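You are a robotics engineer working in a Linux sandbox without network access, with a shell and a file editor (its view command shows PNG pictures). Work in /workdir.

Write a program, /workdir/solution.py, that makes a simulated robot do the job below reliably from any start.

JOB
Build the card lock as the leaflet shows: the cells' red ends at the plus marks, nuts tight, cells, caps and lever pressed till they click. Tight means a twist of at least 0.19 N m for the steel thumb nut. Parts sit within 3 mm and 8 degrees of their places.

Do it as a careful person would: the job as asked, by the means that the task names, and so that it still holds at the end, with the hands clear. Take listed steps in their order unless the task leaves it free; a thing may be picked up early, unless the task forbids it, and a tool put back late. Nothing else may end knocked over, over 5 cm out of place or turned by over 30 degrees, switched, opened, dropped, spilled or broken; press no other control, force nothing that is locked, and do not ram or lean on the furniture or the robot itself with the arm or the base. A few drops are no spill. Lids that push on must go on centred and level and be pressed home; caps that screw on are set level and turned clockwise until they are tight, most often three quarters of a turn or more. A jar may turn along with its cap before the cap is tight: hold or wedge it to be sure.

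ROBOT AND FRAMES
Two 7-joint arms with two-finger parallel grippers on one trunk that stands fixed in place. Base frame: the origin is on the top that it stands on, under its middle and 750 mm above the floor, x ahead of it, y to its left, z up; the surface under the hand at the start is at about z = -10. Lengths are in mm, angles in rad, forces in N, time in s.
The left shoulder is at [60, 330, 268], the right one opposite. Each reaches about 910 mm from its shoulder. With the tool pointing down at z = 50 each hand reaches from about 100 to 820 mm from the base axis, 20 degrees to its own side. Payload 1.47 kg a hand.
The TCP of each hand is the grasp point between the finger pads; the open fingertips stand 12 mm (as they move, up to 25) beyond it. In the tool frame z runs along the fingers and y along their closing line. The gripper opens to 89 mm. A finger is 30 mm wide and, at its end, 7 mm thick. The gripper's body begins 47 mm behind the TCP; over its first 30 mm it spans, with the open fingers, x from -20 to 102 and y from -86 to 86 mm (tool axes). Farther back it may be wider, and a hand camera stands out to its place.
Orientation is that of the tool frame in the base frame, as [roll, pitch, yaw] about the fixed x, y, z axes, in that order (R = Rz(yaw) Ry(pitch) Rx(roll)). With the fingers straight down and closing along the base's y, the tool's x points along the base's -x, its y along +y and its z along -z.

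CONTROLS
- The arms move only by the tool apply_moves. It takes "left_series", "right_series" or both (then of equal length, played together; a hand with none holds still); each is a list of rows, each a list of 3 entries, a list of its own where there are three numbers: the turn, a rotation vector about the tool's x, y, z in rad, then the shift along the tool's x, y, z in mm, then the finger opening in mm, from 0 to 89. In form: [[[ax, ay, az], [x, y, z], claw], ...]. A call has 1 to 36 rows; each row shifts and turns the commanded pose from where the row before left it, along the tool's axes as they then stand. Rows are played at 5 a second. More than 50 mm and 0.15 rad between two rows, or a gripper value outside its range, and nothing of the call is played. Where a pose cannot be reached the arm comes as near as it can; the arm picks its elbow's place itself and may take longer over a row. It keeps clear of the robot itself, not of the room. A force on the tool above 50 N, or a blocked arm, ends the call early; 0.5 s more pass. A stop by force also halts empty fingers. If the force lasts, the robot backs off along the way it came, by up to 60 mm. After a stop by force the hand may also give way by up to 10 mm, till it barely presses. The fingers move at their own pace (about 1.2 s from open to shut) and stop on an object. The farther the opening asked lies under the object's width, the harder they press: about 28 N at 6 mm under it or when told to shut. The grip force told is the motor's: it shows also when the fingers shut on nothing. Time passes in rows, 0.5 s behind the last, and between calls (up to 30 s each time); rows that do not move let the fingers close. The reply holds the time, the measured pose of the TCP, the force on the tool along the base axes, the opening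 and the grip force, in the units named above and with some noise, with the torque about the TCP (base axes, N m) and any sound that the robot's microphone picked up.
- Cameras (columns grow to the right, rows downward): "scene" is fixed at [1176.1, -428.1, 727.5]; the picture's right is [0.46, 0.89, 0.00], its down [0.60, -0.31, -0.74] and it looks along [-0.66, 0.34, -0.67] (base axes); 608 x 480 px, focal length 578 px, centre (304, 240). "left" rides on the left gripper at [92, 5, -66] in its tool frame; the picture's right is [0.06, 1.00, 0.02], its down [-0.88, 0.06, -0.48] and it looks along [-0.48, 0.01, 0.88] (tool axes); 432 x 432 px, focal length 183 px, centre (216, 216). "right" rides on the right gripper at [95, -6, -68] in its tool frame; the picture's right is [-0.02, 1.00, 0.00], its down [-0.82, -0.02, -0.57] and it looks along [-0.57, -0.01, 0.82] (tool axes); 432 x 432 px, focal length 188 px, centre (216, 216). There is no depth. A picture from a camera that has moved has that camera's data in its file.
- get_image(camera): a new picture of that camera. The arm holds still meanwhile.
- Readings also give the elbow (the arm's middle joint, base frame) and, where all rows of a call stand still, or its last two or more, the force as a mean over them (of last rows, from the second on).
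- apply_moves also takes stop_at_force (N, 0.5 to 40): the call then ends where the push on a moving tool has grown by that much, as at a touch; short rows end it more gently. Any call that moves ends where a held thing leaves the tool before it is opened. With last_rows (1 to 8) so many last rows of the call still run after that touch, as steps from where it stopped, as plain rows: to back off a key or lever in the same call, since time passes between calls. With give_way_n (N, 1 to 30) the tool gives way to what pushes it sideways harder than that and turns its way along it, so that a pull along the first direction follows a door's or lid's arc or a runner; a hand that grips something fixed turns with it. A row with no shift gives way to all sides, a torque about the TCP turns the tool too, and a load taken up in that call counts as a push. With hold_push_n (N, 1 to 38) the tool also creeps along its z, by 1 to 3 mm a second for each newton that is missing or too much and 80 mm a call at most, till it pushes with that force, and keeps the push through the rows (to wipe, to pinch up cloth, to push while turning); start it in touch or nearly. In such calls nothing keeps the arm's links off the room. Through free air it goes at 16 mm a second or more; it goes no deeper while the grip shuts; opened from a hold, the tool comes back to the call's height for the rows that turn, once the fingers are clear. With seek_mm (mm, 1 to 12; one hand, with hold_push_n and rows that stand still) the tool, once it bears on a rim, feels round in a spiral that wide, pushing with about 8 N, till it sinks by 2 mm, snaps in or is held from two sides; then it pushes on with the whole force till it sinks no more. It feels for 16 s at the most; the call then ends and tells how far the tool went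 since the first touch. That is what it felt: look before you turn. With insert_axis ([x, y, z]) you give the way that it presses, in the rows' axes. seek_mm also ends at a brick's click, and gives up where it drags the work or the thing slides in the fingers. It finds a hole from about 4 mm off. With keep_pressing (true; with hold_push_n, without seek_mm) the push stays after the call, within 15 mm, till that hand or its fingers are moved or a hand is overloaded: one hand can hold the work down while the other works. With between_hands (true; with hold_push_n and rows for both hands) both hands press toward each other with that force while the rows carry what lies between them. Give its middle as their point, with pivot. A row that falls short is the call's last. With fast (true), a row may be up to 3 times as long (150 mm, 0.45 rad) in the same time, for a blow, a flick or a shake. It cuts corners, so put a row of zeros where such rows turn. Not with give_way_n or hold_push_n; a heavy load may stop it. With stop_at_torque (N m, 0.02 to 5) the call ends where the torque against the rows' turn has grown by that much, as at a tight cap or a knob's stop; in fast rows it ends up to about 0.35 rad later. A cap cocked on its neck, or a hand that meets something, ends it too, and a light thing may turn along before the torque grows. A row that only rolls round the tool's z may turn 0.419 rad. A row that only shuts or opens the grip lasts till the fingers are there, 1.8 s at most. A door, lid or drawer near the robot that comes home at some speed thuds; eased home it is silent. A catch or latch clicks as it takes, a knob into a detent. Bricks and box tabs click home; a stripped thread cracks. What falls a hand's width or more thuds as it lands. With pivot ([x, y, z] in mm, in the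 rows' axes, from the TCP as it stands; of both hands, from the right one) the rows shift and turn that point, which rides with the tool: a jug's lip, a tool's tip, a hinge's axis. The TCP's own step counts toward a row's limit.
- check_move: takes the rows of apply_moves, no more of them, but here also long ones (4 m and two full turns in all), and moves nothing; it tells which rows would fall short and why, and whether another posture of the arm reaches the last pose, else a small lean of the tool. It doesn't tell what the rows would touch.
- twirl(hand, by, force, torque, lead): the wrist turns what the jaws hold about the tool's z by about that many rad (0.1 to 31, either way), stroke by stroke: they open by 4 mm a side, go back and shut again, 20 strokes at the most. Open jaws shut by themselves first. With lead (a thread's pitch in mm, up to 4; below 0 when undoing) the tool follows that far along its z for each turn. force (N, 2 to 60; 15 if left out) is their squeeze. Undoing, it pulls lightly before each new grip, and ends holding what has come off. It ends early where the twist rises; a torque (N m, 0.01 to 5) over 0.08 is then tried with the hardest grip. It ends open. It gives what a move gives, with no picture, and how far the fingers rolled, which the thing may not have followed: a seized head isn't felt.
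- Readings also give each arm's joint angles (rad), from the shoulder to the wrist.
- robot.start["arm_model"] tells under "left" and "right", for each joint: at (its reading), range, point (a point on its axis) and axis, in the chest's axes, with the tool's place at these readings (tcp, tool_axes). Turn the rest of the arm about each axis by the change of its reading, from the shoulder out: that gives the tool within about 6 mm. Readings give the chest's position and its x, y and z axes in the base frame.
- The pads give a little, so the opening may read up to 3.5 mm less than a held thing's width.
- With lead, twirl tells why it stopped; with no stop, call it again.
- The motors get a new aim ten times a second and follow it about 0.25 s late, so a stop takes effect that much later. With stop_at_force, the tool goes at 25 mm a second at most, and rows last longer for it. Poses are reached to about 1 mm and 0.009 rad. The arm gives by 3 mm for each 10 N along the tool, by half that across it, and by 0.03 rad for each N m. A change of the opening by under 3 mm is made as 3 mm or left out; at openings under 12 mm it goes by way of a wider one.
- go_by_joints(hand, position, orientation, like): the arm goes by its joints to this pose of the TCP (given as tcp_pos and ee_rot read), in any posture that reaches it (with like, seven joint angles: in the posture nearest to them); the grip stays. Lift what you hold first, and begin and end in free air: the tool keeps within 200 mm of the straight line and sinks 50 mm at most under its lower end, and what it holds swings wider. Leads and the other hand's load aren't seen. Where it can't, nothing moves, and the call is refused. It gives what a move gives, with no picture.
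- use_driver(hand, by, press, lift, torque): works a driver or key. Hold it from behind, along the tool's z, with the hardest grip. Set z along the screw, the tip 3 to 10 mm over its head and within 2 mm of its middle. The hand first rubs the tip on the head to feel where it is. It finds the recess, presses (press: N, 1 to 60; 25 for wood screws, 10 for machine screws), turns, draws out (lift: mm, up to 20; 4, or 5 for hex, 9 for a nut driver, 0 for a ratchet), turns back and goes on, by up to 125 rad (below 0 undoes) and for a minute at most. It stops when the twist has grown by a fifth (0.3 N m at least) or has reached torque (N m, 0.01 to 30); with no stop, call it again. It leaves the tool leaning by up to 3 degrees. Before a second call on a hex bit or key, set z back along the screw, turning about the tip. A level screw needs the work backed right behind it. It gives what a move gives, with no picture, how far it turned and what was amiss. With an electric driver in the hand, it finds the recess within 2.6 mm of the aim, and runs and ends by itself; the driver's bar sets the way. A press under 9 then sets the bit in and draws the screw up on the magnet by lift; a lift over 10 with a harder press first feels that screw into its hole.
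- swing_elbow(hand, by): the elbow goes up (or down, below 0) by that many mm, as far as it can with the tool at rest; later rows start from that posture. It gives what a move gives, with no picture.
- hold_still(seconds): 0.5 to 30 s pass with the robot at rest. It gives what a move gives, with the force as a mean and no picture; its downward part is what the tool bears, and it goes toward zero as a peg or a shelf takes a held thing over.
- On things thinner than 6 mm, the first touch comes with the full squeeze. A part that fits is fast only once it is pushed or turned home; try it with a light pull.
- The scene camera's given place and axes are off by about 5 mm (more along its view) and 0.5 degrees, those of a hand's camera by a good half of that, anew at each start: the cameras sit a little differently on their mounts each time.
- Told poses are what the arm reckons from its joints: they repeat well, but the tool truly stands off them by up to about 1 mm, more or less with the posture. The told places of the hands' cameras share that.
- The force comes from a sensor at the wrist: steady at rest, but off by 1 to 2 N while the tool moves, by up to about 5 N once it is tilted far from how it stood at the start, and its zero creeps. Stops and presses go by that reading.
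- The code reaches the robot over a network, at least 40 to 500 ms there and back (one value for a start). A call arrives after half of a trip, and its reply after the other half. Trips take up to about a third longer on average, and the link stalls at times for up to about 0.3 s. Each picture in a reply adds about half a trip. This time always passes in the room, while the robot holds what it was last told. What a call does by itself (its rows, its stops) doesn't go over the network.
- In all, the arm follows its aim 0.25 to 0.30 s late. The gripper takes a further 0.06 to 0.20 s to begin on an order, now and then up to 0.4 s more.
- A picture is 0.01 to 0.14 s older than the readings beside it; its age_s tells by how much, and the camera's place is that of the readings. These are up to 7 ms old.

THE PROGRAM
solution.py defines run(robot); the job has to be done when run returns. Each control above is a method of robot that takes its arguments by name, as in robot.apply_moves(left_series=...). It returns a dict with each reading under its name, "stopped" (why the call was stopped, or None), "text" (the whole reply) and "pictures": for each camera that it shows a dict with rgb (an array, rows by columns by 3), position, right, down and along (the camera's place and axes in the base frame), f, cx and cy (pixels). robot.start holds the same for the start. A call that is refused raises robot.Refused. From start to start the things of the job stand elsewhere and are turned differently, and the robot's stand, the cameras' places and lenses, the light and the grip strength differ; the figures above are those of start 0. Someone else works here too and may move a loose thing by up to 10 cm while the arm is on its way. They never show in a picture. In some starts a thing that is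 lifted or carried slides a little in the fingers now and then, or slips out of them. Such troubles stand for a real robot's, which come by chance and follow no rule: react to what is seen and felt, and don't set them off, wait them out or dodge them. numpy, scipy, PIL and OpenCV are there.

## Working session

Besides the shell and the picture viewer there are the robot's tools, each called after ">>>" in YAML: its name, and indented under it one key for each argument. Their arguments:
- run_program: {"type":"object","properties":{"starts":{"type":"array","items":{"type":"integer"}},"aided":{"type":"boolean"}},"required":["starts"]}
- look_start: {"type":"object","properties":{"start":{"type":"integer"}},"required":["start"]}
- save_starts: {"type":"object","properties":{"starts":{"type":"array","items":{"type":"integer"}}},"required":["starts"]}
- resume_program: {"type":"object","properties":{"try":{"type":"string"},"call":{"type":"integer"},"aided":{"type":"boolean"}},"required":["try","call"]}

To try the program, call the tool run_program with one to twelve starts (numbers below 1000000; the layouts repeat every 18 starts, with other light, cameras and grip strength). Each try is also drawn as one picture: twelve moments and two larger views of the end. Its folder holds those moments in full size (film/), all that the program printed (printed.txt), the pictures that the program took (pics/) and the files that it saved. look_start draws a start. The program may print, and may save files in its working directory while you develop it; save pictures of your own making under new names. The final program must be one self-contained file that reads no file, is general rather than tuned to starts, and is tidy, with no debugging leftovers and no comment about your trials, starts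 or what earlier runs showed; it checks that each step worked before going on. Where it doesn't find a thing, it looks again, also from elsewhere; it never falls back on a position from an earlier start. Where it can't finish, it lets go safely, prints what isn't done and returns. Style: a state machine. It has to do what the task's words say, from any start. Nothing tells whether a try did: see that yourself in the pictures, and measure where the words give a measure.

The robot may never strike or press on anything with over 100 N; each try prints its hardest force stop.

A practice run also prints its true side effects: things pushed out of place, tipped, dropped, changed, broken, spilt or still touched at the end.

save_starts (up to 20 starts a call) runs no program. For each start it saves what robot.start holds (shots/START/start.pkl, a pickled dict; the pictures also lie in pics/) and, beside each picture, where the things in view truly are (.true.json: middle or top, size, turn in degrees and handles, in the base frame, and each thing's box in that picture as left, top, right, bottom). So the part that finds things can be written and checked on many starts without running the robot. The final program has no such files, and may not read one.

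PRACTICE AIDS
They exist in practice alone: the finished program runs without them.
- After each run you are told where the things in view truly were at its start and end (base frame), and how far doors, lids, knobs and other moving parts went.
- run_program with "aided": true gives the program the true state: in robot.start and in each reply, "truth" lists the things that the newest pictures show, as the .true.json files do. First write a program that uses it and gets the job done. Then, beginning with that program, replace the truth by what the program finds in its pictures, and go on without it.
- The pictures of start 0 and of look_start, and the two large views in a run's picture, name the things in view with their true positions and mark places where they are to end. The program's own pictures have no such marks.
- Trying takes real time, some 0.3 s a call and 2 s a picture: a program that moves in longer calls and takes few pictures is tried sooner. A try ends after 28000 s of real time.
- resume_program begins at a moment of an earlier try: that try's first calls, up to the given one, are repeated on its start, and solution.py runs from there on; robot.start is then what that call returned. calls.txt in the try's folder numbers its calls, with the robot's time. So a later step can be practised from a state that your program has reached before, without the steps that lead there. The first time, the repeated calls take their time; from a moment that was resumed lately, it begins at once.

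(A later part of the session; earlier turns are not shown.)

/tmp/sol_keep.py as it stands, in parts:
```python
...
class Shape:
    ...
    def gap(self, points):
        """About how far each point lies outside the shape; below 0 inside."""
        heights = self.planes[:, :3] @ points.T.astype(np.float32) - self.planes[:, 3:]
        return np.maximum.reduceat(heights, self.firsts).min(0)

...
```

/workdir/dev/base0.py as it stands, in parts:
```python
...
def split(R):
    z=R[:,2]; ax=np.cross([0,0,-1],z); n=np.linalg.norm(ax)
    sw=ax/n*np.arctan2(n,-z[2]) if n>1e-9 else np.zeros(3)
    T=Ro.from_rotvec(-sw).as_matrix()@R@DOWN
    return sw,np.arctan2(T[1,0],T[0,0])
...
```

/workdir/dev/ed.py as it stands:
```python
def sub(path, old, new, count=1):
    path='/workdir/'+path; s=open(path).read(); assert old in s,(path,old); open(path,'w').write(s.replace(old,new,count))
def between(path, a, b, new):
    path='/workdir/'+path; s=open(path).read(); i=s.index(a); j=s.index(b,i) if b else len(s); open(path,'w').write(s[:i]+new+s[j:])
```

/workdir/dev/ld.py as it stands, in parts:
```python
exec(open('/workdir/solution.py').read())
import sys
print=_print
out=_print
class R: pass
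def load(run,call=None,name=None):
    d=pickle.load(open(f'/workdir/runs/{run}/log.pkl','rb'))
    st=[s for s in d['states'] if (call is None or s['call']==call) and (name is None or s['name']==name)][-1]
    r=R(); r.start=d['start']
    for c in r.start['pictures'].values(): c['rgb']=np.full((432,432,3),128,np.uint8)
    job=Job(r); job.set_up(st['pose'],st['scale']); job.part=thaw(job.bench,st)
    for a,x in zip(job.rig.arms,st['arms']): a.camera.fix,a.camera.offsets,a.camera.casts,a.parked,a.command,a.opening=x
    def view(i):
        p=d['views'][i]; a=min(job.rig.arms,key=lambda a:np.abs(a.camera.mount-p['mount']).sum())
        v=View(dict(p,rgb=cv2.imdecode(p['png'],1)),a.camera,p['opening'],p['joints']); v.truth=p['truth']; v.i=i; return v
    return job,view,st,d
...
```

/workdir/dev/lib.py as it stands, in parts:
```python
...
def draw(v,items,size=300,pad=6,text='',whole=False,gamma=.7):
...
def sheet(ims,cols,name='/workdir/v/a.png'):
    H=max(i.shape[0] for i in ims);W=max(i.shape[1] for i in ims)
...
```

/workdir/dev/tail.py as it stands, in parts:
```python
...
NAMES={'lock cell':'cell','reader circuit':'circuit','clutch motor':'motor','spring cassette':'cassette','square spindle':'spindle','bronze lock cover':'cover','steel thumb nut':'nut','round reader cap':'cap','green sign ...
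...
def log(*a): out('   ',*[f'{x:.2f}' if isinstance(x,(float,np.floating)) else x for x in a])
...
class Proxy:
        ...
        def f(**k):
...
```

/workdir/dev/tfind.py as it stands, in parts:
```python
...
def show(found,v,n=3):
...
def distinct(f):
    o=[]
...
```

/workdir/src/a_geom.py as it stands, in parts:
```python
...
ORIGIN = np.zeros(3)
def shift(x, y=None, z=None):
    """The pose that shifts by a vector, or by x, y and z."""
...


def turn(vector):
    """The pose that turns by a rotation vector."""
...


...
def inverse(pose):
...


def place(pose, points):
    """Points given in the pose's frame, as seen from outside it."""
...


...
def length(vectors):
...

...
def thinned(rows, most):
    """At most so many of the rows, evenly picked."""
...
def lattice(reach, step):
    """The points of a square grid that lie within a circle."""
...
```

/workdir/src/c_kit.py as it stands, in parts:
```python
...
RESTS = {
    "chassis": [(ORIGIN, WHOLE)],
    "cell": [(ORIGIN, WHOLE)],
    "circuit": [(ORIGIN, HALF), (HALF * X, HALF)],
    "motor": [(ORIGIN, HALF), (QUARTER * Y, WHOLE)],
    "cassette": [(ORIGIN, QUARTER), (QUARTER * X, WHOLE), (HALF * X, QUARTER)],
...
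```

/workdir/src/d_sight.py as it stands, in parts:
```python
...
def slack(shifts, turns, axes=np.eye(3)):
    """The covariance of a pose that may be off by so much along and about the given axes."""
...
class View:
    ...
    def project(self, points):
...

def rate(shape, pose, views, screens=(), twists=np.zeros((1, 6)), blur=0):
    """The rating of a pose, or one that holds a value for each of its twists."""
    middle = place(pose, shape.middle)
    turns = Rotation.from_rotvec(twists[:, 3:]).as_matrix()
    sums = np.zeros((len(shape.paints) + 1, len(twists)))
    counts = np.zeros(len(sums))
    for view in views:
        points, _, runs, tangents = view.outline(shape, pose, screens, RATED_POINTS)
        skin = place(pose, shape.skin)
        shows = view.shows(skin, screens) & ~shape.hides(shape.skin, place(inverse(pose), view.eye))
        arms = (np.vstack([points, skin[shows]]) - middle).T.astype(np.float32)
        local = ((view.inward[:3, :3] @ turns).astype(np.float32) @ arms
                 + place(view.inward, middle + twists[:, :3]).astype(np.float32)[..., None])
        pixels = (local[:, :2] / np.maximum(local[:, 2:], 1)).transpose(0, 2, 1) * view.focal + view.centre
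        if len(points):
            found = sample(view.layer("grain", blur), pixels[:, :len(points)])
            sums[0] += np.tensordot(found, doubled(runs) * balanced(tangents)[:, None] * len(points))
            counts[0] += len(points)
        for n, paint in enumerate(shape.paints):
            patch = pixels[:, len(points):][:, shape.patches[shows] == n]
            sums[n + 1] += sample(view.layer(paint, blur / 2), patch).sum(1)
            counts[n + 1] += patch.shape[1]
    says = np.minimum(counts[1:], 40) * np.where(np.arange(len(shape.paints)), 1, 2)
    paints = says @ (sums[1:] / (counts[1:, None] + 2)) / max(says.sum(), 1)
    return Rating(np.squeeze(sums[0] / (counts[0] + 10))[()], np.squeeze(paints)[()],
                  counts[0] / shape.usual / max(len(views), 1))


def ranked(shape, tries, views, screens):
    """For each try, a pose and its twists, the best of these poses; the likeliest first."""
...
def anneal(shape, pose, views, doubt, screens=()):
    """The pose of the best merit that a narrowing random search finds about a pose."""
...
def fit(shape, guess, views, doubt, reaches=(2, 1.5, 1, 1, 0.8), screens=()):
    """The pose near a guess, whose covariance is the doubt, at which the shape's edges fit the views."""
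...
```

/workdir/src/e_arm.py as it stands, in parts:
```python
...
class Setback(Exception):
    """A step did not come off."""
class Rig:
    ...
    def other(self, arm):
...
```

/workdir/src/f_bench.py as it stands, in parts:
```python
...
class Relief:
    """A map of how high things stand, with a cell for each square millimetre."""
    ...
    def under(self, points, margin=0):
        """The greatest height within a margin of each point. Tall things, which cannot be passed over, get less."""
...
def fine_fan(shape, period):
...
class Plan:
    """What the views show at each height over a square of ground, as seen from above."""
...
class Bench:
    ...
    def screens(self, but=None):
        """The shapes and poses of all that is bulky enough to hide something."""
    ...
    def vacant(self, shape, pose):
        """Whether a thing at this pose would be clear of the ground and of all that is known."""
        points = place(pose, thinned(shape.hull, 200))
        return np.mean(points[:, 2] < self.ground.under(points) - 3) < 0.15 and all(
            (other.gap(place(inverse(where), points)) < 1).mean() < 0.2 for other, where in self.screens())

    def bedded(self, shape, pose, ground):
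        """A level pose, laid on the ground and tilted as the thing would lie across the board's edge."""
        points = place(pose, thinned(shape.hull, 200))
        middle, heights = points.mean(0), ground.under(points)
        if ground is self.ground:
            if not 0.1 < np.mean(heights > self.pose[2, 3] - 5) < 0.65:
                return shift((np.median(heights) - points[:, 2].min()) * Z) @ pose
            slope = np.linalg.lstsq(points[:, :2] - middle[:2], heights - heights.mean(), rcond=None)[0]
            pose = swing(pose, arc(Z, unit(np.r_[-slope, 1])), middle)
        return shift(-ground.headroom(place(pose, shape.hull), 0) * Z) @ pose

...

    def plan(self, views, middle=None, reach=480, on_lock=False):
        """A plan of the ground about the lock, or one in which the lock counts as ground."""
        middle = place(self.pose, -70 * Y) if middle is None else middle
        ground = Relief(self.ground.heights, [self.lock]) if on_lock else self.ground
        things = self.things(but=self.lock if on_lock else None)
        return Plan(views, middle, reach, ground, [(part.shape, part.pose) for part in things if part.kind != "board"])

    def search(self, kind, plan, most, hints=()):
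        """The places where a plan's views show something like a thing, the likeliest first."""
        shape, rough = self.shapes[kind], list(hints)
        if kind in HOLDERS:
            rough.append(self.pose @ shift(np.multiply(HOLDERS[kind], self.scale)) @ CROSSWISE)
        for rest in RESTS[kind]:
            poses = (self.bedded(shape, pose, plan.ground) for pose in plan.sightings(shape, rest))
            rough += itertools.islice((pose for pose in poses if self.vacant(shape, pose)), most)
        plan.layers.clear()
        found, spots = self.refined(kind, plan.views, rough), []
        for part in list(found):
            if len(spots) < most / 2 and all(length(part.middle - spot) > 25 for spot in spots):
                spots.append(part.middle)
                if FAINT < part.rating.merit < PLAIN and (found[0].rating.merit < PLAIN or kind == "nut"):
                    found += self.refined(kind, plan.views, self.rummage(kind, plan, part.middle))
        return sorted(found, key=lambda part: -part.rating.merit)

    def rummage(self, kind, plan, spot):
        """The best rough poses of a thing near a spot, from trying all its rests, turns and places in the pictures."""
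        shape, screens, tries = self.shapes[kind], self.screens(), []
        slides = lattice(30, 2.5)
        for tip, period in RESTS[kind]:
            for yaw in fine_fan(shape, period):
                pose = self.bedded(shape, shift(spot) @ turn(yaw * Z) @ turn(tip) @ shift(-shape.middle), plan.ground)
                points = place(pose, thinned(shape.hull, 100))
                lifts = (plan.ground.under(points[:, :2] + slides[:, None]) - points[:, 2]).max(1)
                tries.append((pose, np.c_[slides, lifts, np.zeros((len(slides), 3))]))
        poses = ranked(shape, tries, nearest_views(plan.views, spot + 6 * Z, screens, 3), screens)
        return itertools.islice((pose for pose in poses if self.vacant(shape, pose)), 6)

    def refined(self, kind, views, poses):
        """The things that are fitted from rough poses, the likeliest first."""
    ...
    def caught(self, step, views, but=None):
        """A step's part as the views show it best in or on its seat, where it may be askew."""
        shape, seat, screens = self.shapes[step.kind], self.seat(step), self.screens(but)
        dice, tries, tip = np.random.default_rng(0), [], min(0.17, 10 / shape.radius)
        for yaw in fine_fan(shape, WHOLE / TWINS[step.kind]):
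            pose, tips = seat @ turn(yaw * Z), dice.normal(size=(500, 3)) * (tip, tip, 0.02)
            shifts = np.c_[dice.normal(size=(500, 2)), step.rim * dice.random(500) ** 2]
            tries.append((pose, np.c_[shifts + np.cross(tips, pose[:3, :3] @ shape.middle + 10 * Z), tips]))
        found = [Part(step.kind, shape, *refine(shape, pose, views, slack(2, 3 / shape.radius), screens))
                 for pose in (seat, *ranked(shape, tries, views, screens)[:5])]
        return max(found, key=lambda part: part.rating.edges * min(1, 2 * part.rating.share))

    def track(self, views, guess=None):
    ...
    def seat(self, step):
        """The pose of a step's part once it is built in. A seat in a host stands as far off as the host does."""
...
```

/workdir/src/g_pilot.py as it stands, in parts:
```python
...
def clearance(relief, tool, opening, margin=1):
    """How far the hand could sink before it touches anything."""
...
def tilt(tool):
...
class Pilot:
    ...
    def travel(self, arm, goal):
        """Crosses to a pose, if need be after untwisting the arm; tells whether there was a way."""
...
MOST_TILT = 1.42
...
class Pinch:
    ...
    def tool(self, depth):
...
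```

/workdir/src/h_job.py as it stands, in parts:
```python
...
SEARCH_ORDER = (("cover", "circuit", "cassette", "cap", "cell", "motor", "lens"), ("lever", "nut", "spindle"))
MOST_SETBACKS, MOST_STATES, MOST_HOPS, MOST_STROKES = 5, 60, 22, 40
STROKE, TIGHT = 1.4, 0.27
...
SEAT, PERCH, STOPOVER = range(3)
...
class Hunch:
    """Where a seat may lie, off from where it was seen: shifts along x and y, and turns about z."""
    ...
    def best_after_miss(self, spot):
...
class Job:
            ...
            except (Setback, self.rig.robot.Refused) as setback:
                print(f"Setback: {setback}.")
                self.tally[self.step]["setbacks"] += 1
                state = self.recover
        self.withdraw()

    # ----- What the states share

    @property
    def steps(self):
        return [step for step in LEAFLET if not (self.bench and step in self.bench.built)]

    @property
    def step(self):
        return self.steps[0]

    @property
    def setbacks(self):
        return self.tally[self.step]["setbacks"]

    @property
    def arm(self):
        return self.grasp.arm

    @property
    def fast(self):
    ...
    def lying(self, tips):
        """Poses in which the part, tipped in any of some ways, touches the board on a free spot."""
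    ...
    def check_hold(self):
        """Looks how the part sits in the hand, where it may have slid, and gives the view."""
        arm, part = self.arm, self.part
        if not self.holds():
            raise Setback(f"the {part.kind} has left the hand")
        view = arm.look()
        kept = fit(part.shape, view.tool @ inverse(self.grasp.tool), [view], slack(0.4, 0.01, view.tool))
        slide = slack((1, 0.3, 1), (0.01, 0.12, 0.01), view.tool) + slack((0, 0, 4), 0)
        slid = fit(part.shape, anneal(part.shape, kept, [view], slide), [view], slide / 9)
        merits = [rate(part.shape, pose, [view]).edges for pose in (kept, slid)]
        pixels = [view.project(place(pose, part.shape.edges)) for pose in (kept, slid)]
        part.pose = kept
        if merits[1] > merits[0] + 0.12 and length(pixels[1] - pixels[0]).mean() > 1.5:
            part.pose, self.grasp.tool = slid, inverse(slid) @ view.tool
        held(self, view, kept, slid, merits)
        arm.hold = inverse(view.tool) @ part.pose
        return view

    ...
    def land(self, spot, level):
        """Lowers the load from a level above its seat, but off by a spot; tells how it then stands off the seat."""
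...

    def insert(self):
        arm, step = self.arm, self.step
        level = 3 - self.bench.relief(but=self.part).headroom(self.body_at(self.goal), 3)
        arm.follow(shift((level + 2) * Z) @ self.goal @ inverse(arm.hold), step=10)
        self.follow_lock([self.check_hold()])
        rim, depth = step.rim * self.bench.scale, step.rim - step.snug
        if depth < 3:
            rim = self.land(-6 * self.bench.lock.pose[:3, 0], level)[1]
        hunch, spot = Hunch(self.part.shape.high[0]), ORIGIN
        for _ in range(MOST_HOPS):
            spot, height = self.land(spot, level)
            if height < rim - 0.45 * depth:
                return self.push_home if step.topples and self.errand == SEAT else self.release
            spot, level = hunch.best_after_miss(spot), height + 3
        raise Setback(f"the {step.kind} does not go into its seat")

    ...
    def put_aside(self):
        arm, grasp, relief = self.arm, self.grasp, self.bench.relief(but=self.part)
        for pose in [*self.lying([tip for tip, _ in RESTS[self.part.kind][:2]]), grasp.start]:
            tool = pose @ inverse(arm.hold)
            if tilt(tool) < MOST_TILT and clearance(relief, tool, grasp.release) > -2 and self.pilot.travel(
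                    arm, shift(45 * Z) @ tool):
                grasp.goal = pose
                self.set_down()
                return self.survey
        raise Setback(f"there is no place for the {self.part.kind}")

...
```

View /workdir/v/a.png

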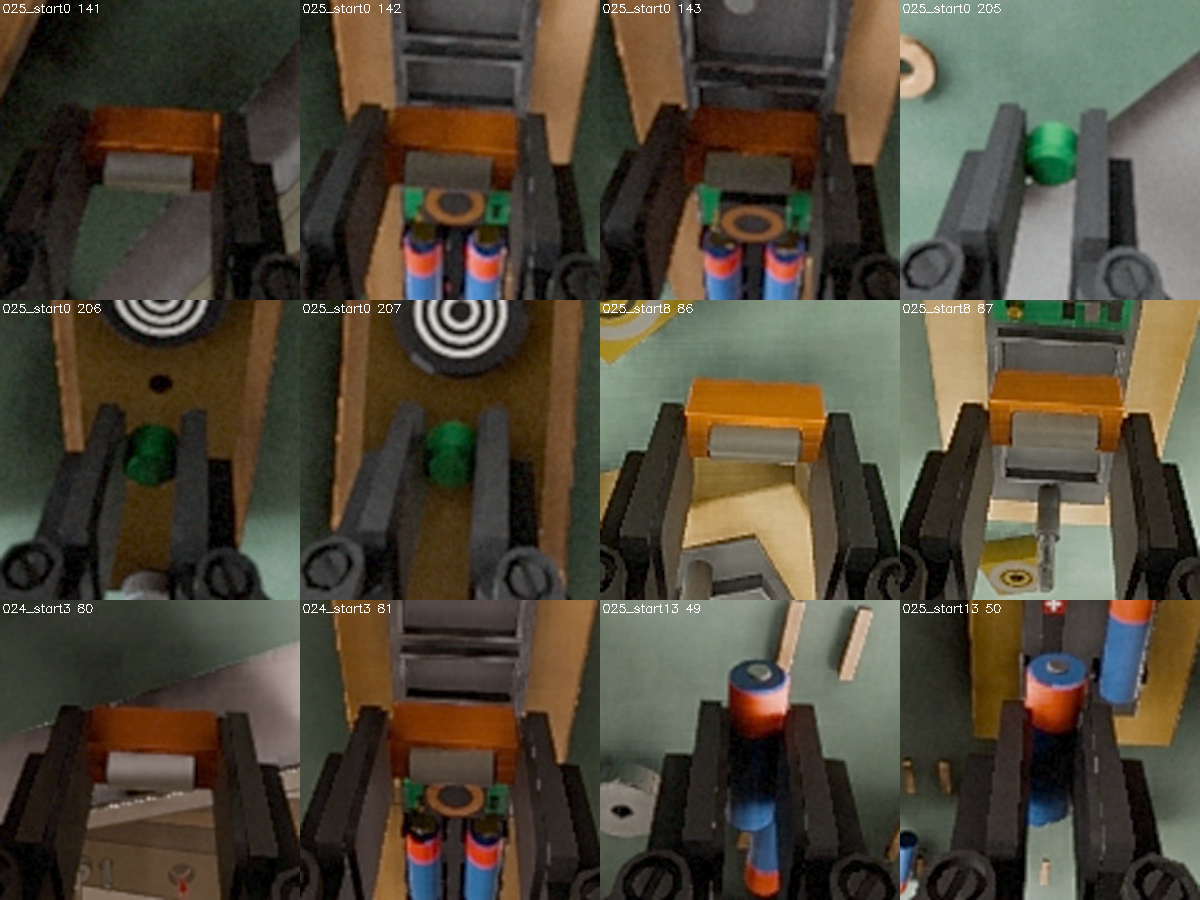

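```bash
cd /workdir; export OMP_NUM_THREADS=1; cat > dev/thold.py <<'E'
exec(open('/workdir/dev/ld.py').read())
import glob,os
for run in sys.argv[1:]:
    if not os.path.exists(f'runs/{run}/log.pkl'): continue
    job,view,st,d=load(run)
    S=d['states']
    for n,s in enumerate(S):
        if s['name']!='carry' or S[n-1]['name']!='pick': continue
        k,T=[(p[0],p[1]) for p in s['parts'] if p[4]][0]; shape=job.bench.shapes[k]
        m=n
        while S[m]['name'] in('carry','insert') and m+1<len(S): m+=1
        hold=inverse(view(s['nview']-1).tool)@T; c0=None
        for i in range(s['nview']-1,S[m]['nview']):
            v=view(i)
            tr=[place(inverse(v.tool),t['centre']) for t in v.truth if NAMES.get(t['name'])==k]
            c=min(tr,key=length) if tr else None
            if c0 is None: c0=c
            kept=fit(shape,v.tool@hold,[v],slack(0.4,0.01,v.tool))
            slide=slack((0.7,0.3,0.7),(0.01,0.12 if k=='lever' else 0.015,0.01),v.tool)+slack((0,0,3),0)
            slid=fit(shape,anneal(shape,shift(-2*Z)@kept,[v],slide),[v],slide/9)
            r=[rate(shape,p,[v]) for p in (kept,slid)]
            px=[v.project(place(p,shape.edges)) for p in (kept,slid)]; px=length(px[1]-px[0]).mean()
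            true=None if c is None or c0 is None else c-c0
            if (r[1].edges>r[0].edges+.04 and px>1) or (true is not None and abs(true[2])>2):
                print(run,k,i,r,f'{px:.1f}',(place(inverse(v.tool)@slid,shape.middle)-place(hold,shape.middle)).round(1),'true',true)
E
(python dev/thold.py $(ls runs | grep -E '^02[24]') > /tmp/a.txt 2>&1 &) ; python dev/thold.py $(ls runs | grep -E '^025'); sleep 20; cat /tmp/a.txt
```

```text
025_start0 lens 207 [<m0.08 e0.15 p0.60 s0.38>, <m0.12 e0.19 p0.61 s0.44>] 1.2 [-2.8 -1.1  2.7] true [-0.17  0.63 -0.69]
025_start10 cell 54 [<m0.17 e0.36 p0.35 s0.37>, <m0.22 e0.45 p0.30 s0.37>] 1.4 [-0.7 -0.4  1. ] true [ 0.01 -0.4  -0.92]
025_start10 spindle 99 [<m0.19 e0.35 p0.49 s0.35>, <m0.21 e0.40 p0.50 s0.32>] 1.3 [-0.9  0.1 -0.7] true [-0.75 -0.18 -0.54]
025_start10 spindle 100 [<m0.16 e0.30 p0.54 s0.35>, <m0.22 e0.36 p0.54 s0.40>] 1.5 [0.5 0.6 0.9] true [-1.14 -0.23 -0.56]
025_start10 lever 154 [<m0.32 e0.40 p0.79 s0.55>, <m0.36 e0.45 p0.80 s0.54>] 1.3 [0.9 0.2 1.4] true [-0.29  0.43  0.1 ]
025_start10 lever 155 [<m0.28 e0.35 p0.79 s0.55>, <m0.32 e0.41 p0.79 s0.54>] 1.3 [0.8 0.2 1.6] true [0.46 0.33 0.07]
025_start12 spindle 98 [<m0.13 e0.20 p0.73 s0.35>, <m0.18 e0.29 p0.74 s0.29>] 2.6 [-1.5  0.2 -0.9] true [-0.36 -1.36  0.76]
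025_start12 lever 152 [<m0.25 e0.31 p0.82 s0.55>, <m0.34 e0.43 p0.89 s0.55>] 2.8 [1.  0.2 2.6] true [0. 0. 0.]
025_start12 lever 153 [<m0.27 e0.34 p0.88 s0.55>, <m0.34 e0.42 p0.87 s0.56>] 1.2 [1.5 0.2 1.3] true [ 0.07 -0.16  0.6 ]
025_start12 lever 154 [<m0.28 e0.34 p0.84 s0.55>, <m0.33 e0.41 p0.84 s0.56>] 1.8 [1.4 0.2 1.4] true [0.   0.12 0.13]
025_start13 cell 50 [<m0.20 e0.42 p0.29 s0.39>, <m0.23 e0.46 p0.29 s0.41>] 1.3 [ 0.2 -0.6  1.9] true [-0.72  0.44  3.18]
025_start13 cell 51 [<m0.12 e0.32 p0.23 s0.39>, <m0.18 e0.39 p0.25 s0.41>] 1.8 [-0.4 -0.7  2.8] true [-0.84 -0.09  2.78]
025_start2 cell 36 [<m0.14 e0.28 p0.44 s0.39>, <m0.20 e0.37 p0.41 s0.40>] 1.1 [-1.8 -1.   1.8] true [-0.48 -0.67 -0.4 ]
025_start4 spindle 94 [<m0.29 e0.43 p0.87 s0.37>, <m0.35 e0.52 p0.90 s0.36>] 1.1 [-2.1 -0.3  2.6] true [0. 0. 0.]
025_start7 cell 50 [<m0.12 e0.21 p0.59 s0.37>, <m0.23 e0.38 p0.57 s0.36>] 1.3 [-2.1 -0.6  1.1] true [0. 0. 0.]
025_start7 cell 61 [<m0.14 e0.33 p0.31 s0.40>, <m0.18 e0.39 p0.29 s0.41>] 1.3 [-0.6 -0.8  0.8] true [-0.28 -0.43 -0.07]
025_start8 motor 87 [<m0.18 e0.21 p0.75 s0.64>, <m0.42 e0.47 p0.78 s0.71>] 4.8 [-0.8  0.1  5.7] true [-0.03  0.05  3.59]
025_start8 motor 88 [<m0.12 e0.15 p0.68 s0.64>, <m0.39 e0.45 p0.69 s0.71>] 4.8 [-1.7  0.1  6.2] true [-0.17  0.39  3.16]
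022_start17 cell 65 [<m0.22 e0.40 p0.40 s0.44>, <m0.27 e0.45 p0.44 s0.45>] 1.4 [-1.3 -0.6  1.5] true [-0.35  0.46 -0.12]
022_start17 lever 156 [<m0.32 e0.37 p0.91 s0.69>, <m0.37 e0.43 p0.87 s0.67>] 3.2 [-0.6  0.2 -2. ] true [ 0.38  0.57 -0.31]
022_start6 cell 38 [<m0.20 e0.32 p0.56 s0.42>, <m0.32 e0.50 p0.53 s0.43>] 1.7 [-1.3  0.4  3. ] true [ 0.21 -0.05  0.8 ]
022_start6 cell 39 [<m0.13 e0.23 p0.53 s0.42>, <m0.27 e0.43 p0.51 s0.43>] 1.5 [-1.1  0.3  2.7] true [ 0.42 -0.53  1.11]
022_start6 cell 66 [<m0.10 e0.26 p0.32 s0.41>, <m0.16 e0.35 p0.32 s0.41>] 1.1 [-1.9 -0.5  3.2] true [ 0.04 -0.37  1.18]
022_start6 cover 111 [<m0.03 e0.06 p0.64 s0.30>, <m0.32 e0.48 p0.72 s0.37>] 19.0 [0.2 0.1 5.4] true [-0.54  0.    5.01]
022_start6 cover 112 [<m-0.02 e0.00 p0.59 s0.30>, <m0.34 e0.50 p0.69 s0.37>] 21.5 [0.1 0.1 5.5] true [-0.31  0.68  5.07]
022_start8 circuit 104 [<m0.10 e0.22 p0.40 s0.53>, <m0.41 e0.52 p0.71 s0.55>] 4.7 [-0.6 -0.1  5.7] true [-0.03  0.1   5.43]
022_start8 circuit 105 [<m0.13 e0.24 p0.44 s0.53>, <m0.42 e0.53 p0.70 s0.56>] 4.6 [ 0.5 -0.5  4.4] true [-0.39  0.08  5.41]
022_start9 cell 43 [<m0.22 e0.38 p0.48 s0.40>, <m0.26 e0.43 p0.52 s0.39>] 1.2 [-1.8 -0.3  1.7] true [-0.27 -0.95  0.26]
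024_start0 spindle 100 [<m0.09 e0.18 p0.89 s0.16>, <m0.08 e0.25 p0.89 s0.06>] 1.5 [ 0.5 -1.1 -0.9] true [-0.73  0.33 -0.5 ]
024_start0 spindle 101 [<m0.08 e0.17 p0.88 s0.16>, <m0.09 e0.28 p0.89 s0.06>] 1.8 [ 0.2 -1.2 -1.2] true [-0.53  0.21 -0.39]
024_start0 lever 172 [<m0.42 e0.48 p0.65 s0.76>, <m0.47 e0.60 p0.60 s0.62>] 1.4 [ 0.7 -0.4  0.1] true [0. 0. 0.]
024_start0 lever 173 [<m0.42 e0.46 p0.91 s0.77>, <m0.44 e0.51 p0.91 s0.65>] 1.1 [ 0.5 -0.4  0.7] true [-0.03  1.02 -0.73]
024_start1 cell 52 [<m0.22 e0.36 p0.54 s0.43>, <m0.30 e0.46 p0.57 s0.43>] 1.1 [-3.  -0.6  2. ] true [0. 0. 0.]
024_start11 cell 33 [<m0.16 e0.28 p0.50 s0.44>, <m0.24 e0.38 p0.50 s0.46>] 1.6 [ 0.1 -1.   0.9] true [ 0.45 -1.8   0.09]
024_start11 cover 109 [<m0.31 e0.46 p0.70 s0.38>, <m0.35 e0.51 p0.70 s0.39>] 2.0 [0.1 0.  1.4] true [-0.3  -1.62  0.61]
024_start11 lever 152 [<m0.36 e0.46 p0.93 s0.52>, <m0.40 e0.51 p0.93 s0.52>] 1.9 [-0.5 -0.1 -1.1] true [0. 0. 0.]
024_start13 cell 51 [<m0.17 e0.39 p0.25 s0.38>, <m0.21 e0.43 p0.29 s0.39>] 1.3 [-0.7 -0.8  1. ] true [-1.83 -0.17  1.23]
024_start13 cover 112 [<m0.31 e0.54 p0.49 s0.36>, <m0.38 e0.63 p0.52 s0.36>] 1.5 [0.1 0.2 1.2] true [0. 0. 0.]
024_start13 cover 113 [<m0.25 e0.44 p0.45 s0.36>, <m0.33 e0.57 p0.46 s0.37>] 5.2 [-0.4  0.1  4.4] true [0.08 0.01 2.95]
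024_start13 cover 114 [<m0.24 e0.38 p0.61 s0.36>, <m0.31 e0.49 p0.62 s0.37>] 3.6 [ 0.2 -0.2  2.7] true [-0.11  0.11  2.98]
024_start13 cover 115 [<m0.22 e0.37 p0.57 s0.36>, <m0.28 e0.45 p0.58 s0.37>] 3.2 [ 0.1 -0.2  2.5] true [-0.4   0.64  2.6 ]
024_start2 lever 264 [<m0.41 e0.49 p0.67 s0.65>, <m0.45 e0.54 p0.70 s0.65>] 3.6 [ 0.1 -0.   2.5] true [0. 0. 0.]
024_start2 lever 275 [<m0.22 e0.27 p0.90 s0.54>, <m0.24 e0.31 p0.92 s0.52>] 2.2 [-0.9  0.2 -0.1] true [-0.84 -0.03 -0.99]
024_start3 motor 81 [<m0.21 e0.27 p0.81 s0.50>, <m0.29 e0.37 p0.86 s0.53>] 2.8 [-0.8 -0.1  3.1] true [-0.52  0.05  1.24]
024_start3 motor 82 [<m0.19 e0.25 p0.87 s0.50>, <m0.35 e0.42 p0.88 s0.61>] 1.8 [-1.1 -0.1  2.5] true [ 0.07 -0.75  1.4 ]
```

```bash
cd /workdir; export OMP_NUM_THREADS=1; cat > /tmp/e.py <<'E'
exec(open('/workdir/dev/ed.py').read())
H='src/h_job.py'; F='src/f_bench.py'
sub(H,'''        slide = slack((1, 0.3, 1), (0.01, 0.12, 0.01), view.tool) + slack((0, 0, 4), 0)
        slid = fit(part.shape, anneal(part.shape, kept, [view], slide), [view], slide / 9)
''','''        sag = 0.12 if self.step.topples else 0.015
        slide = slack((0.7, 0.3, 0.7), (0.01, sag, 0.01), view.tool) + slack((0, 0, 3), 0)
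        slid = fit(part.shape, anneal(part.shape, shift(-2 * Z) @ kept, [view], slide), [view], slide / 9)
''')
between(H,'''        hunch, spot = Hunch(self.part.shape.high[0]), ORIGIN''','''        raise Setback(f"the {step.kind} does not go into''','''        hunch, spot, misses = Hunch(self.part.shape.high[0]), ORIGIN, {}
        for _ in range(MOST_HOPS):
            spot, height = self.land(spot, level)
            rim = np.clip(height - 0.25 * depth, rim, max(rim, step.rim + MOST_SLIDE))
            if height < rim - 0.45 * depth:
                return self.push_home if step.topples and self.errand == SEAT else self.release
            misses[height], level = spot, max(height, rim) + 3
            spot = misses.pop(min(misses)) if min(misses) < rim - 0.45 * depth else hunch.best_after_miss(spot)
''')
sub(H,'''    def insert(self):
''','''    def insert(self):
        """Feels for the seat. A load that has slid down in the fingers meets the rim higher up than is known."""
''')
sub(H,'MOST_SETBACKS, MOST_STATES, MOST_HOPS, MOST_STROKES = 5, 60, 22, 40','MOST_SETBACKS, MOST_STATES, MOST_HOPS, MOST_STROKES, MOST_SLIDE = 8, 80, 22, 40, 3')
between(H,'''        for pose in [*self.lying([tip for tip, _ in RESTS''','''                grasp.goal = pose''','''        poses = [*self.lying([tip for tip, _ in RESTS[self.part.kind][:2]]), grasp.start]
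        for pose in sorted(poses, key=lambda pose: clearance(relief, pose @ inverse(arm.hold), grasp.release) < -2):
            tool = pose @ inverse(arm.hold)
            if tilt(tool) < MOST_TILT and self.pilot.travel(arm, shift(45 * Z) @ tool):
''')
between(F,'''        return np.mean(points[:, 2] < self.ground.under(points) - 3)''','''    def bedded''','''        gaps = (other.gap(place(inverse(where), points)) for other, where in self.screens())
        return (np.mean(points[:, 2] < self.ground.under(points) - 3) < 0.15
                and all(np.mean(gap < -1.5) < 0.1 and np.mean(gap < 1) < 0.55 for gap in gaps))

''')
E
python /tmp/e.py; python mk.py; ./show.sh 025_start13 'locate motor' 'XXX' '^\[|close|Setb|TRUE|found motor|SOUND' | head -70; cat dev/tfind.py
```

```text
[374 t582 cpu143 v81] locate motor
 close 51 motor [488.9 -79.6 20.9] z [0.01 -0.01 1.] <m0.48 e0.49 p0.66 s1.00> err [-0.1 -0.6 0.9] tilt 0 yaw 95.0
[387 t610 cpu144 v84] judge motor
[387 t610 cpu144 v84] choose_grasp motor
[398 t628 cpu144 v84] pick motor
[404 t636 cpu144 v86] carry motor
 TRUE-SLIDE 407 apply_moves [1.2 -0.4 26.5] -> [15.8 -30.8 50.5] 0.00
Setback: the left hand did not arrive: stop: the held thing left the tool
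[407 t643 cpu145 v86] recover motor
[409 t646 cpu145 v86] survey motor
[496 t722 cpu150 v112] take_stock motor
[496 t722 cpu221 v112] locate motor
 close 32 motor [409.4 -70.4 45.3] z [-0.07 -0.22 0.97] <m0.16 e0.29 p0.33 s0.69> err [6.4 33.6 -11.7] tilt 90 yaw -128.0
 close 10 motor [456.8 6.9 26.9] z [0.02 0.17 0.98] <m0.05 e0.14 p0.43 s0.63> err [53.8 110.9 -30.1] tilt 90 yaw -128.0
 close 17 motor [423. 10.9 64.7] z [-0.98 0. 0.19] <m0.17 e0.30 p0.27 s0.93> err [20. 114.9 7.7] tilt 90 yaw -128.0
Setback: the motor is not where it was seen.
[507 t768 cpu227 v115] recover motor
[508 t776 cpu227 v115] survey motor
[613 t875 cpu231 v143] take_stock motor
[613 t875 cpu298 v143] locate motor
 close 36 motor [410.4 -70.3 42.8] z [0.05 -0.1 0.99] <m0.18 e0.33 p0.33 s0.59> err [7.4 33.7 -14.2] tilt 90 yaw -128.0
[623 t917 cpu301 v146] judge motor
[623 t917 cpu301 v146] choose_grasp motor
Setback: there is no grasp on the motor.
[623 t917 cpu303 v146] recover motor
[624 t923 cpu303 v146] survey motor
[716 t1001 cpu308 v172] take_stock motor
[716 t1001 cpu381 v172] locate motor
 close 31 motor [408.8 -69.9 44.2] z [0.08 -0.29 0.95] <m0.14 e0.28 p0.33 s0.58> err [5.8 34.1 -12.8] tilt 90 yaw -128.0
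 close 17 motor [457.3 0.6 20.7] z [-0. -0. 1.] <m0.10 e0.18 p0.50 s0.76> err [54.3 104.6 -36.3] tilt 90 yaw -128.0
 close 13 motor [409.5 -74.3 51.5] z [0.23 0.97 -0.01] <m0.13 e0.25 p0.35 s0.79> err [6.5 29.7 -5.5] tilt 90 yaw -128.0
[728 t1048 cpu388 v175] locate motor
 close 12 motor [536.5 -162.1 11.2] z [-0.94 -0.05 0.35] <m0.05 e0.17 p0.30 s0.95> err [133.5 -58.1 -45.8] tilt 90 yaw -128.0
 close 20 motor [480.9 -278.2 19.2] z [0.95 -0.12 0.28] <m0.13 e0.21 p0.54 s0.59> err [77.9 -174.2 -37.8] tilt 90 yaw -128.0
 close 3 motor [459.2 -68.6 41.] z [0.98 0.08 -0.16] <m0.03 e0.14 p0.33 s0.96> err [56.2 35.4 -16.] tilt 90 yaw -128.0
[738 t1071 cpu392 v178] locate motor
 close 18 motor [404.3 -118.3 53.8] z [0.07 -1. 0.01] <m0.11 e0.14 p0.62 s0.84> err [1.3 -14.3 -3.2] tilt 90 yaw -128.0
 close 18 motor [404.3 -118.3 53.8] z [0.07 -1. 0.01] <m0.11 e0.14 p0.62 s0.84> err [1.3 -14.3 -3.2] tilt 90 yaw -128.0
 close 16 motor [408.3 -97.9 52.9] z [-0.16 0.89 -0.42] <m0.16 e0.17 p0.69 s0.89> err [5.3 6.1 -4.1] tilt 90 yaw -128.0
Setback: the motor is not where it was seen.
[749 t1083 cpu397 v181] recover motor
[750 t1090 cpu397 v181] survey motor
[824 t1153 cpu402 v202] take_stock motor
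[824 t1153 cpu467 v202] locate motor
 close 28 motor [410.7 -69. 44.8] z [-0.01 -0.18 0.98] <m0.12 e0.25 p0.33 s0.69> err [7.7 35. -12.2] tilt 90 yaw -128.0
 close 9 motor [355.1 -138.9 17.6] z [-0.04 0.93 0.38] <m0.02 e0.17 p0.22 s0.67> err [-47.9 -34.9 -39.4] tilt 90 yaw -128.0
 close 12 motor [409.4 -68. 53.5] z [-0.02 0.99 0.12] <m0.12 e0.24 p0.33 s0.85> err [6.4 36. -3.5] tilt 90 yaw -128.0
[836 t1194 cpu473 v205] locate motor
 close 4 motor [460.4 -11.7 21.1] z [-0.75 -0.22 -0.63] <m-0.03 e0.10 p0.23 s0.73> err [57.4 92.3 -35.9] tilt 90 yaw -128.0
 close 17 motor [405.4 -103.6 56.1] z [-0.68 0.73 -0.01] <m0.17 e0.18 p0.74 s0.80> err [2.4 0.4 -0.9] tilt 90 yaw -128.0
Setback: the motor is not where it was seen.
[853 t1221 cpu477 v208] recover motor
[854 t1227 cpu477 v208] survey motor
[950 t1315 cpu482 v235] take_stock motor
[950 t1315 cpu553 v235] locate motor
 close 30 motor [409.8 -70.8 45.5] z [0.1 -0.3 0.95] <m0.13 e0.27 p0.33 s0.65> err [6.8 33.2 -11.5] tilt 90 yaw -128.0
 close 9 motor [520.4 -170.7 20.] z [0.51 0.14 0.85] <m0.02 e0.13 p0.32 s0.98> err [117.4 -66.7 -37.] tilt 90 yaw -128.0
 close 8 motor [400.4 -98.7 56.3] z [0.09 -0.01 1.] <m0.08 e0.15 p0.45 s0.98> err [-2.6 5.3 -0.7] tilt 90 yaw -128.0
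Setback: the motor is not where it was seen.
exec(open('/workdir/dev/ld.py').read())
def show(found,v,n=3):
    for p in found[:n]:
        T=[t for t in v.truth if NAMES.get(t['name'])==p.kind]
        print('  ',p.kind,p.middle.round(),p.pose[:3,2],p.rating,'err',T and min(length(p.middle-t['centre']) for t in T).round(1))
def distinct(f):
    o=[]
    for p in f:
        if all(length(p.middle-q.middle)>3 for q in o): o.append(p)
    return o
for run,call,name,kind,vs,at in (('024_start3',805,'recover','nut',(143,144,145),(309,341,10)),('024_start4',689,'locate','spindle',(147,148,149),(419,-203,35)),('024_start2',902,'recover','lever',(152,153,154),(208,-352,19))):
    job,view,st,d=load(run,call,name); b=job.bench; vs=[view(i) for i in vs]
    t=time.time(); f=b.search(kind,b.plan(vs,np.array(at),b.shapes[kind].radius+20),3); print(run,time.time()-t); show(distinct(f),vs[0],2)
for run,call,kind in (('024_start13',760,'nut'),('024_start13',892,'nut'),('024_start3',914,'nut'),('024_start4',538,'spindle'),('024_start4',678,'spindle')):
    job,view,st,d=load(run,call,'locate'); b=job.bench; s0=[s for s in d['states'] if s['name']=='survey' and s['call']<call][-1]
    vs=[view(i) for i in range(s0['nview'],st['nview'])]; b.parts=[p for p in b.parts if p.kind!=kind]
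    t=time.time(); f=b.search(kind,b.plan(vs),8); print(run,call,len(vs),time.time()-t); vs[0].truth=sum((v.truth for v in vs),[]); show(distinct(f),vs[0],3)
```

```bash
cd /workdir; export OMP_NUM_THREADS=1; cat > /tmp/e.py <<'E'
exec(open('/workdir/dev/ed.py').read())
H='src/h_job.py'; F='src/f_bench.py'
between(F,'''    def plan(self, views''','''    def search(''','''    def plan(self, views, middle=None, reach=480, on_top=False):
        """A plan of the ground about the lock, or one in which the lock and the parts count as ground."""
        middle = place(self.pose, -70 * Y) if middle is None else middle
        ground = Relief(self.ground.heights, [self.lock, *self.parts]) if on_top else self.ground
        things = self.fixtures if on_top else self.things()
        return Plan(views, middle, reach, ground, [(part.shape, part.pose) for part in things if part.kind != "board"])

''')
between(F,'''        shape, screens, tries = self.shapes[kind], self.screens(), []
        slides = lattice(30, 2.5)''','''        poses = ranked(shape, tries''','''        shape, screens, tries = self.shapes[kind], self.screens(), []
        uneven = np.ptp(plan.ground.under(spot[:2] + lattice(shape.radius, 3))) > 3
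        dice, slides = np.random.default_rng(0), lattice(30, 1.4 if uneven else 2.5)
        for tip, period in RESTS[kind]:
            for yaw in fine_fan(shape, period):
                attitude = turn(yaw * Z) @ turn(tip) @ shift(-shape.middle)
                tips = dice.normal(size=(len(slides), 3)) * (1, 1, 0) * uneven * min(0.25, 12 / shape.radius)
                arms = place(attitude, thinned(shape.hull, 100)) @ Rotation.from_rotvec(-tips).as_matrix()
                heights = (plan.ground.under(spot[:2] + slides[:, None] + arms[..., :2]) - arms[..., 2]).max(1)
                level = np.median(heights[length(slides) < 10])
                tries.append((shift(*spot[:2], level) @ attitude, np.c_[slides, heights - level, tips]))
''')
sub(F,'''        return max(found, key=lambda part: part.rating.edges * min(1, 2 * part.rating.share))
''','''        return max(found, key=lambda part: (part.pose[2, 3] > seat[2, 3] - 2.5, part.rating.fit * min(1, 2 * part.rating.share)))
''')
between('src/d_sight.py','''    @property
    def merit(self):''','''def rate(''','''    @property
    def fit(self):
        return self.edges + 0.3 * np.minimum(self.paints - 0.7, 0.1 * (self.paints - 0.7))

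    @property
    def merit(self):
        return self.fit * min(self.share, 1.1) ** 0.4


''')
E
python /tmp/e.py; python mk.py; cat > dev/tdrop.py <<'E'
exec(open('/workdir/dev/tfind.py').read().split('for run,call,name')[0])
run='025_start13'
job,view,st,d=load(run,853,'recover'); b=job.bench
for ids,at in (((205,206,207),(405,-100,50)),((178,179,180),(404,-118,50)),((112,113,114),(409,-70,45))):
    vs=[view(i) for i in ids]
    t=time.time(); f=b.search('motor',b.plan(vs,np.array(at),100,True),3); print(run,time.time()-t); show(distinct(f),vs[0],3)
    if ids[0]==205: sheet([draw(v,[(f[0].shape,f[0].pose)],300,25) for v in vs],3)
E
python dev/tdrop.py; grep -h "seat0" runs/025_*/log.txt | sed -E 's/.*seat0 ([a-z]+) .*<(.*)>.*/\1 \2/' | sort | awk '{k=$1; e=substr($3,2); p=substr($4,2); f=e+0.3*((p<0.7)?(p-0.7):0.1*(p-0.7)); o[k]=o[k] sprintf(" %.2f/%.2f",e,f)} END{for(k in o) print k,o[k]}'
```

```text
025_start13 3.7540886402130127
   motor [ 404. -100.   59.] [ 0.71  0.71 -0.01] <m0.17 e0.20 p0.62 s0.92> err 4.9
   motor [412. -95.  49.] [0.04 0.96 0.29] <m0.16 e0.18 p0.73 s0.74> err 14.9
   motor [412. -98.  51.] [-0.67  0.74 -0.02] <m0.16 e0.17 p0.69 s0.82> err 12.5
025_start13 3.5015714168548584
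   motor [ 405. -103.   59.] [ 0.54  0.84 -0.09] <m0.20 e0.24 p0.63 s0.86> err 3.4
   motor [ 410. -100.   52.] [-0.29  0.77 -0.57] <m0.14 e0.16 p0.69 s0.82> err 10.1
   motor [ 409. -102.   59.] [-0.57  0.82 -0.03] <m0.14 e0.14 p0.71 s0.89> err 6.8
025_start13 1.0439653396606445
   motor [409. -70.  52.] [0.01 0.87 0.49] <m0.13 e0.26 p0.30 s0.85> err 34.9
   motor [410. -93.  49.] [0.09 0.98 0.18] <m0.11 e0.14 p0.63 s0.78> err 14.9
   motor [ 403. -113.   58.] [-0.77 -0.63  0.08] <m0.10 e0.11 p0.70 s0.90> err 9.5
spindle  0.36/0.33 0.38/0.33 0.38/0.34 0.36/0.36 0.43/0.38 0.46/0.44 0.47/0.47
cap  0.53/0.53 0.53/0.53 0.59/0.59 0.62/0.62 0.63/0.63 0.64/0.64 0.66/0.66
nut  0.41/0.41 0.41/0.42 0.42/0.43 0.42/0.43 0.43/0.44 0.43/0.44 0.44/0.45 0.46/0.45 0.45/0.45 0.46/0.47 0.47/0.47 0.47/0.48 0.47/0.48 0.49/0.50
cell  0.39/0.39 0.41/0.41 0.42/0.42 0.44/0.41 0.44/0.44 0.46/0.44 0.44/0.44 0.47/0.46 0.43/0.43 0.45/0.45 0.46/0.46 0.46/0.46 0.44/0.45 0.47/0.44 0.47/0.47 0.44/0.44 0.45/0.45 0.45/0.45 0.46/0.46 0.48/0.48 0.45/0.45 0.46/0.46 0.46/0.47 0.49/0.49 0.49/0.49 0.49/0.49 0.47/0.47 0.48/0.49 0.51/0.51 0.51/0.51 0.51/0.52 0.51/0.51
cassette  0.57/0.58 0.58/0.59 0.59/0.60 0.59/0.60 0.62/0.63 0.63/0.64 0.65/0.66
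motor  0.30/0.21 0.47/0.46 0.49/0.49 0.53/0.49 0.50/0.50 0.51/0.51 0.55/0.55
circuit  0.50/0.49 0.49/0.49 0.51/0.51 0.52/0.52 0.54/0.54 0.55/0.55 0.56/0.56 0.60/0.60
lens  0.48/0.48 0.55/0.55 0.56/0.56 0.58/0.58 0.59/0.59 0.60/0.60
lever  0.45/0.45 0.45/0.46 0.48/0.48 0.50/0.50 0.52/0.52 0.52/0.53
cover  0.61/0.62 0.65/0.66 0.68/0.68 0.65/0.66 0.68/0.69 0.69/0.70 0.66/0.66
```

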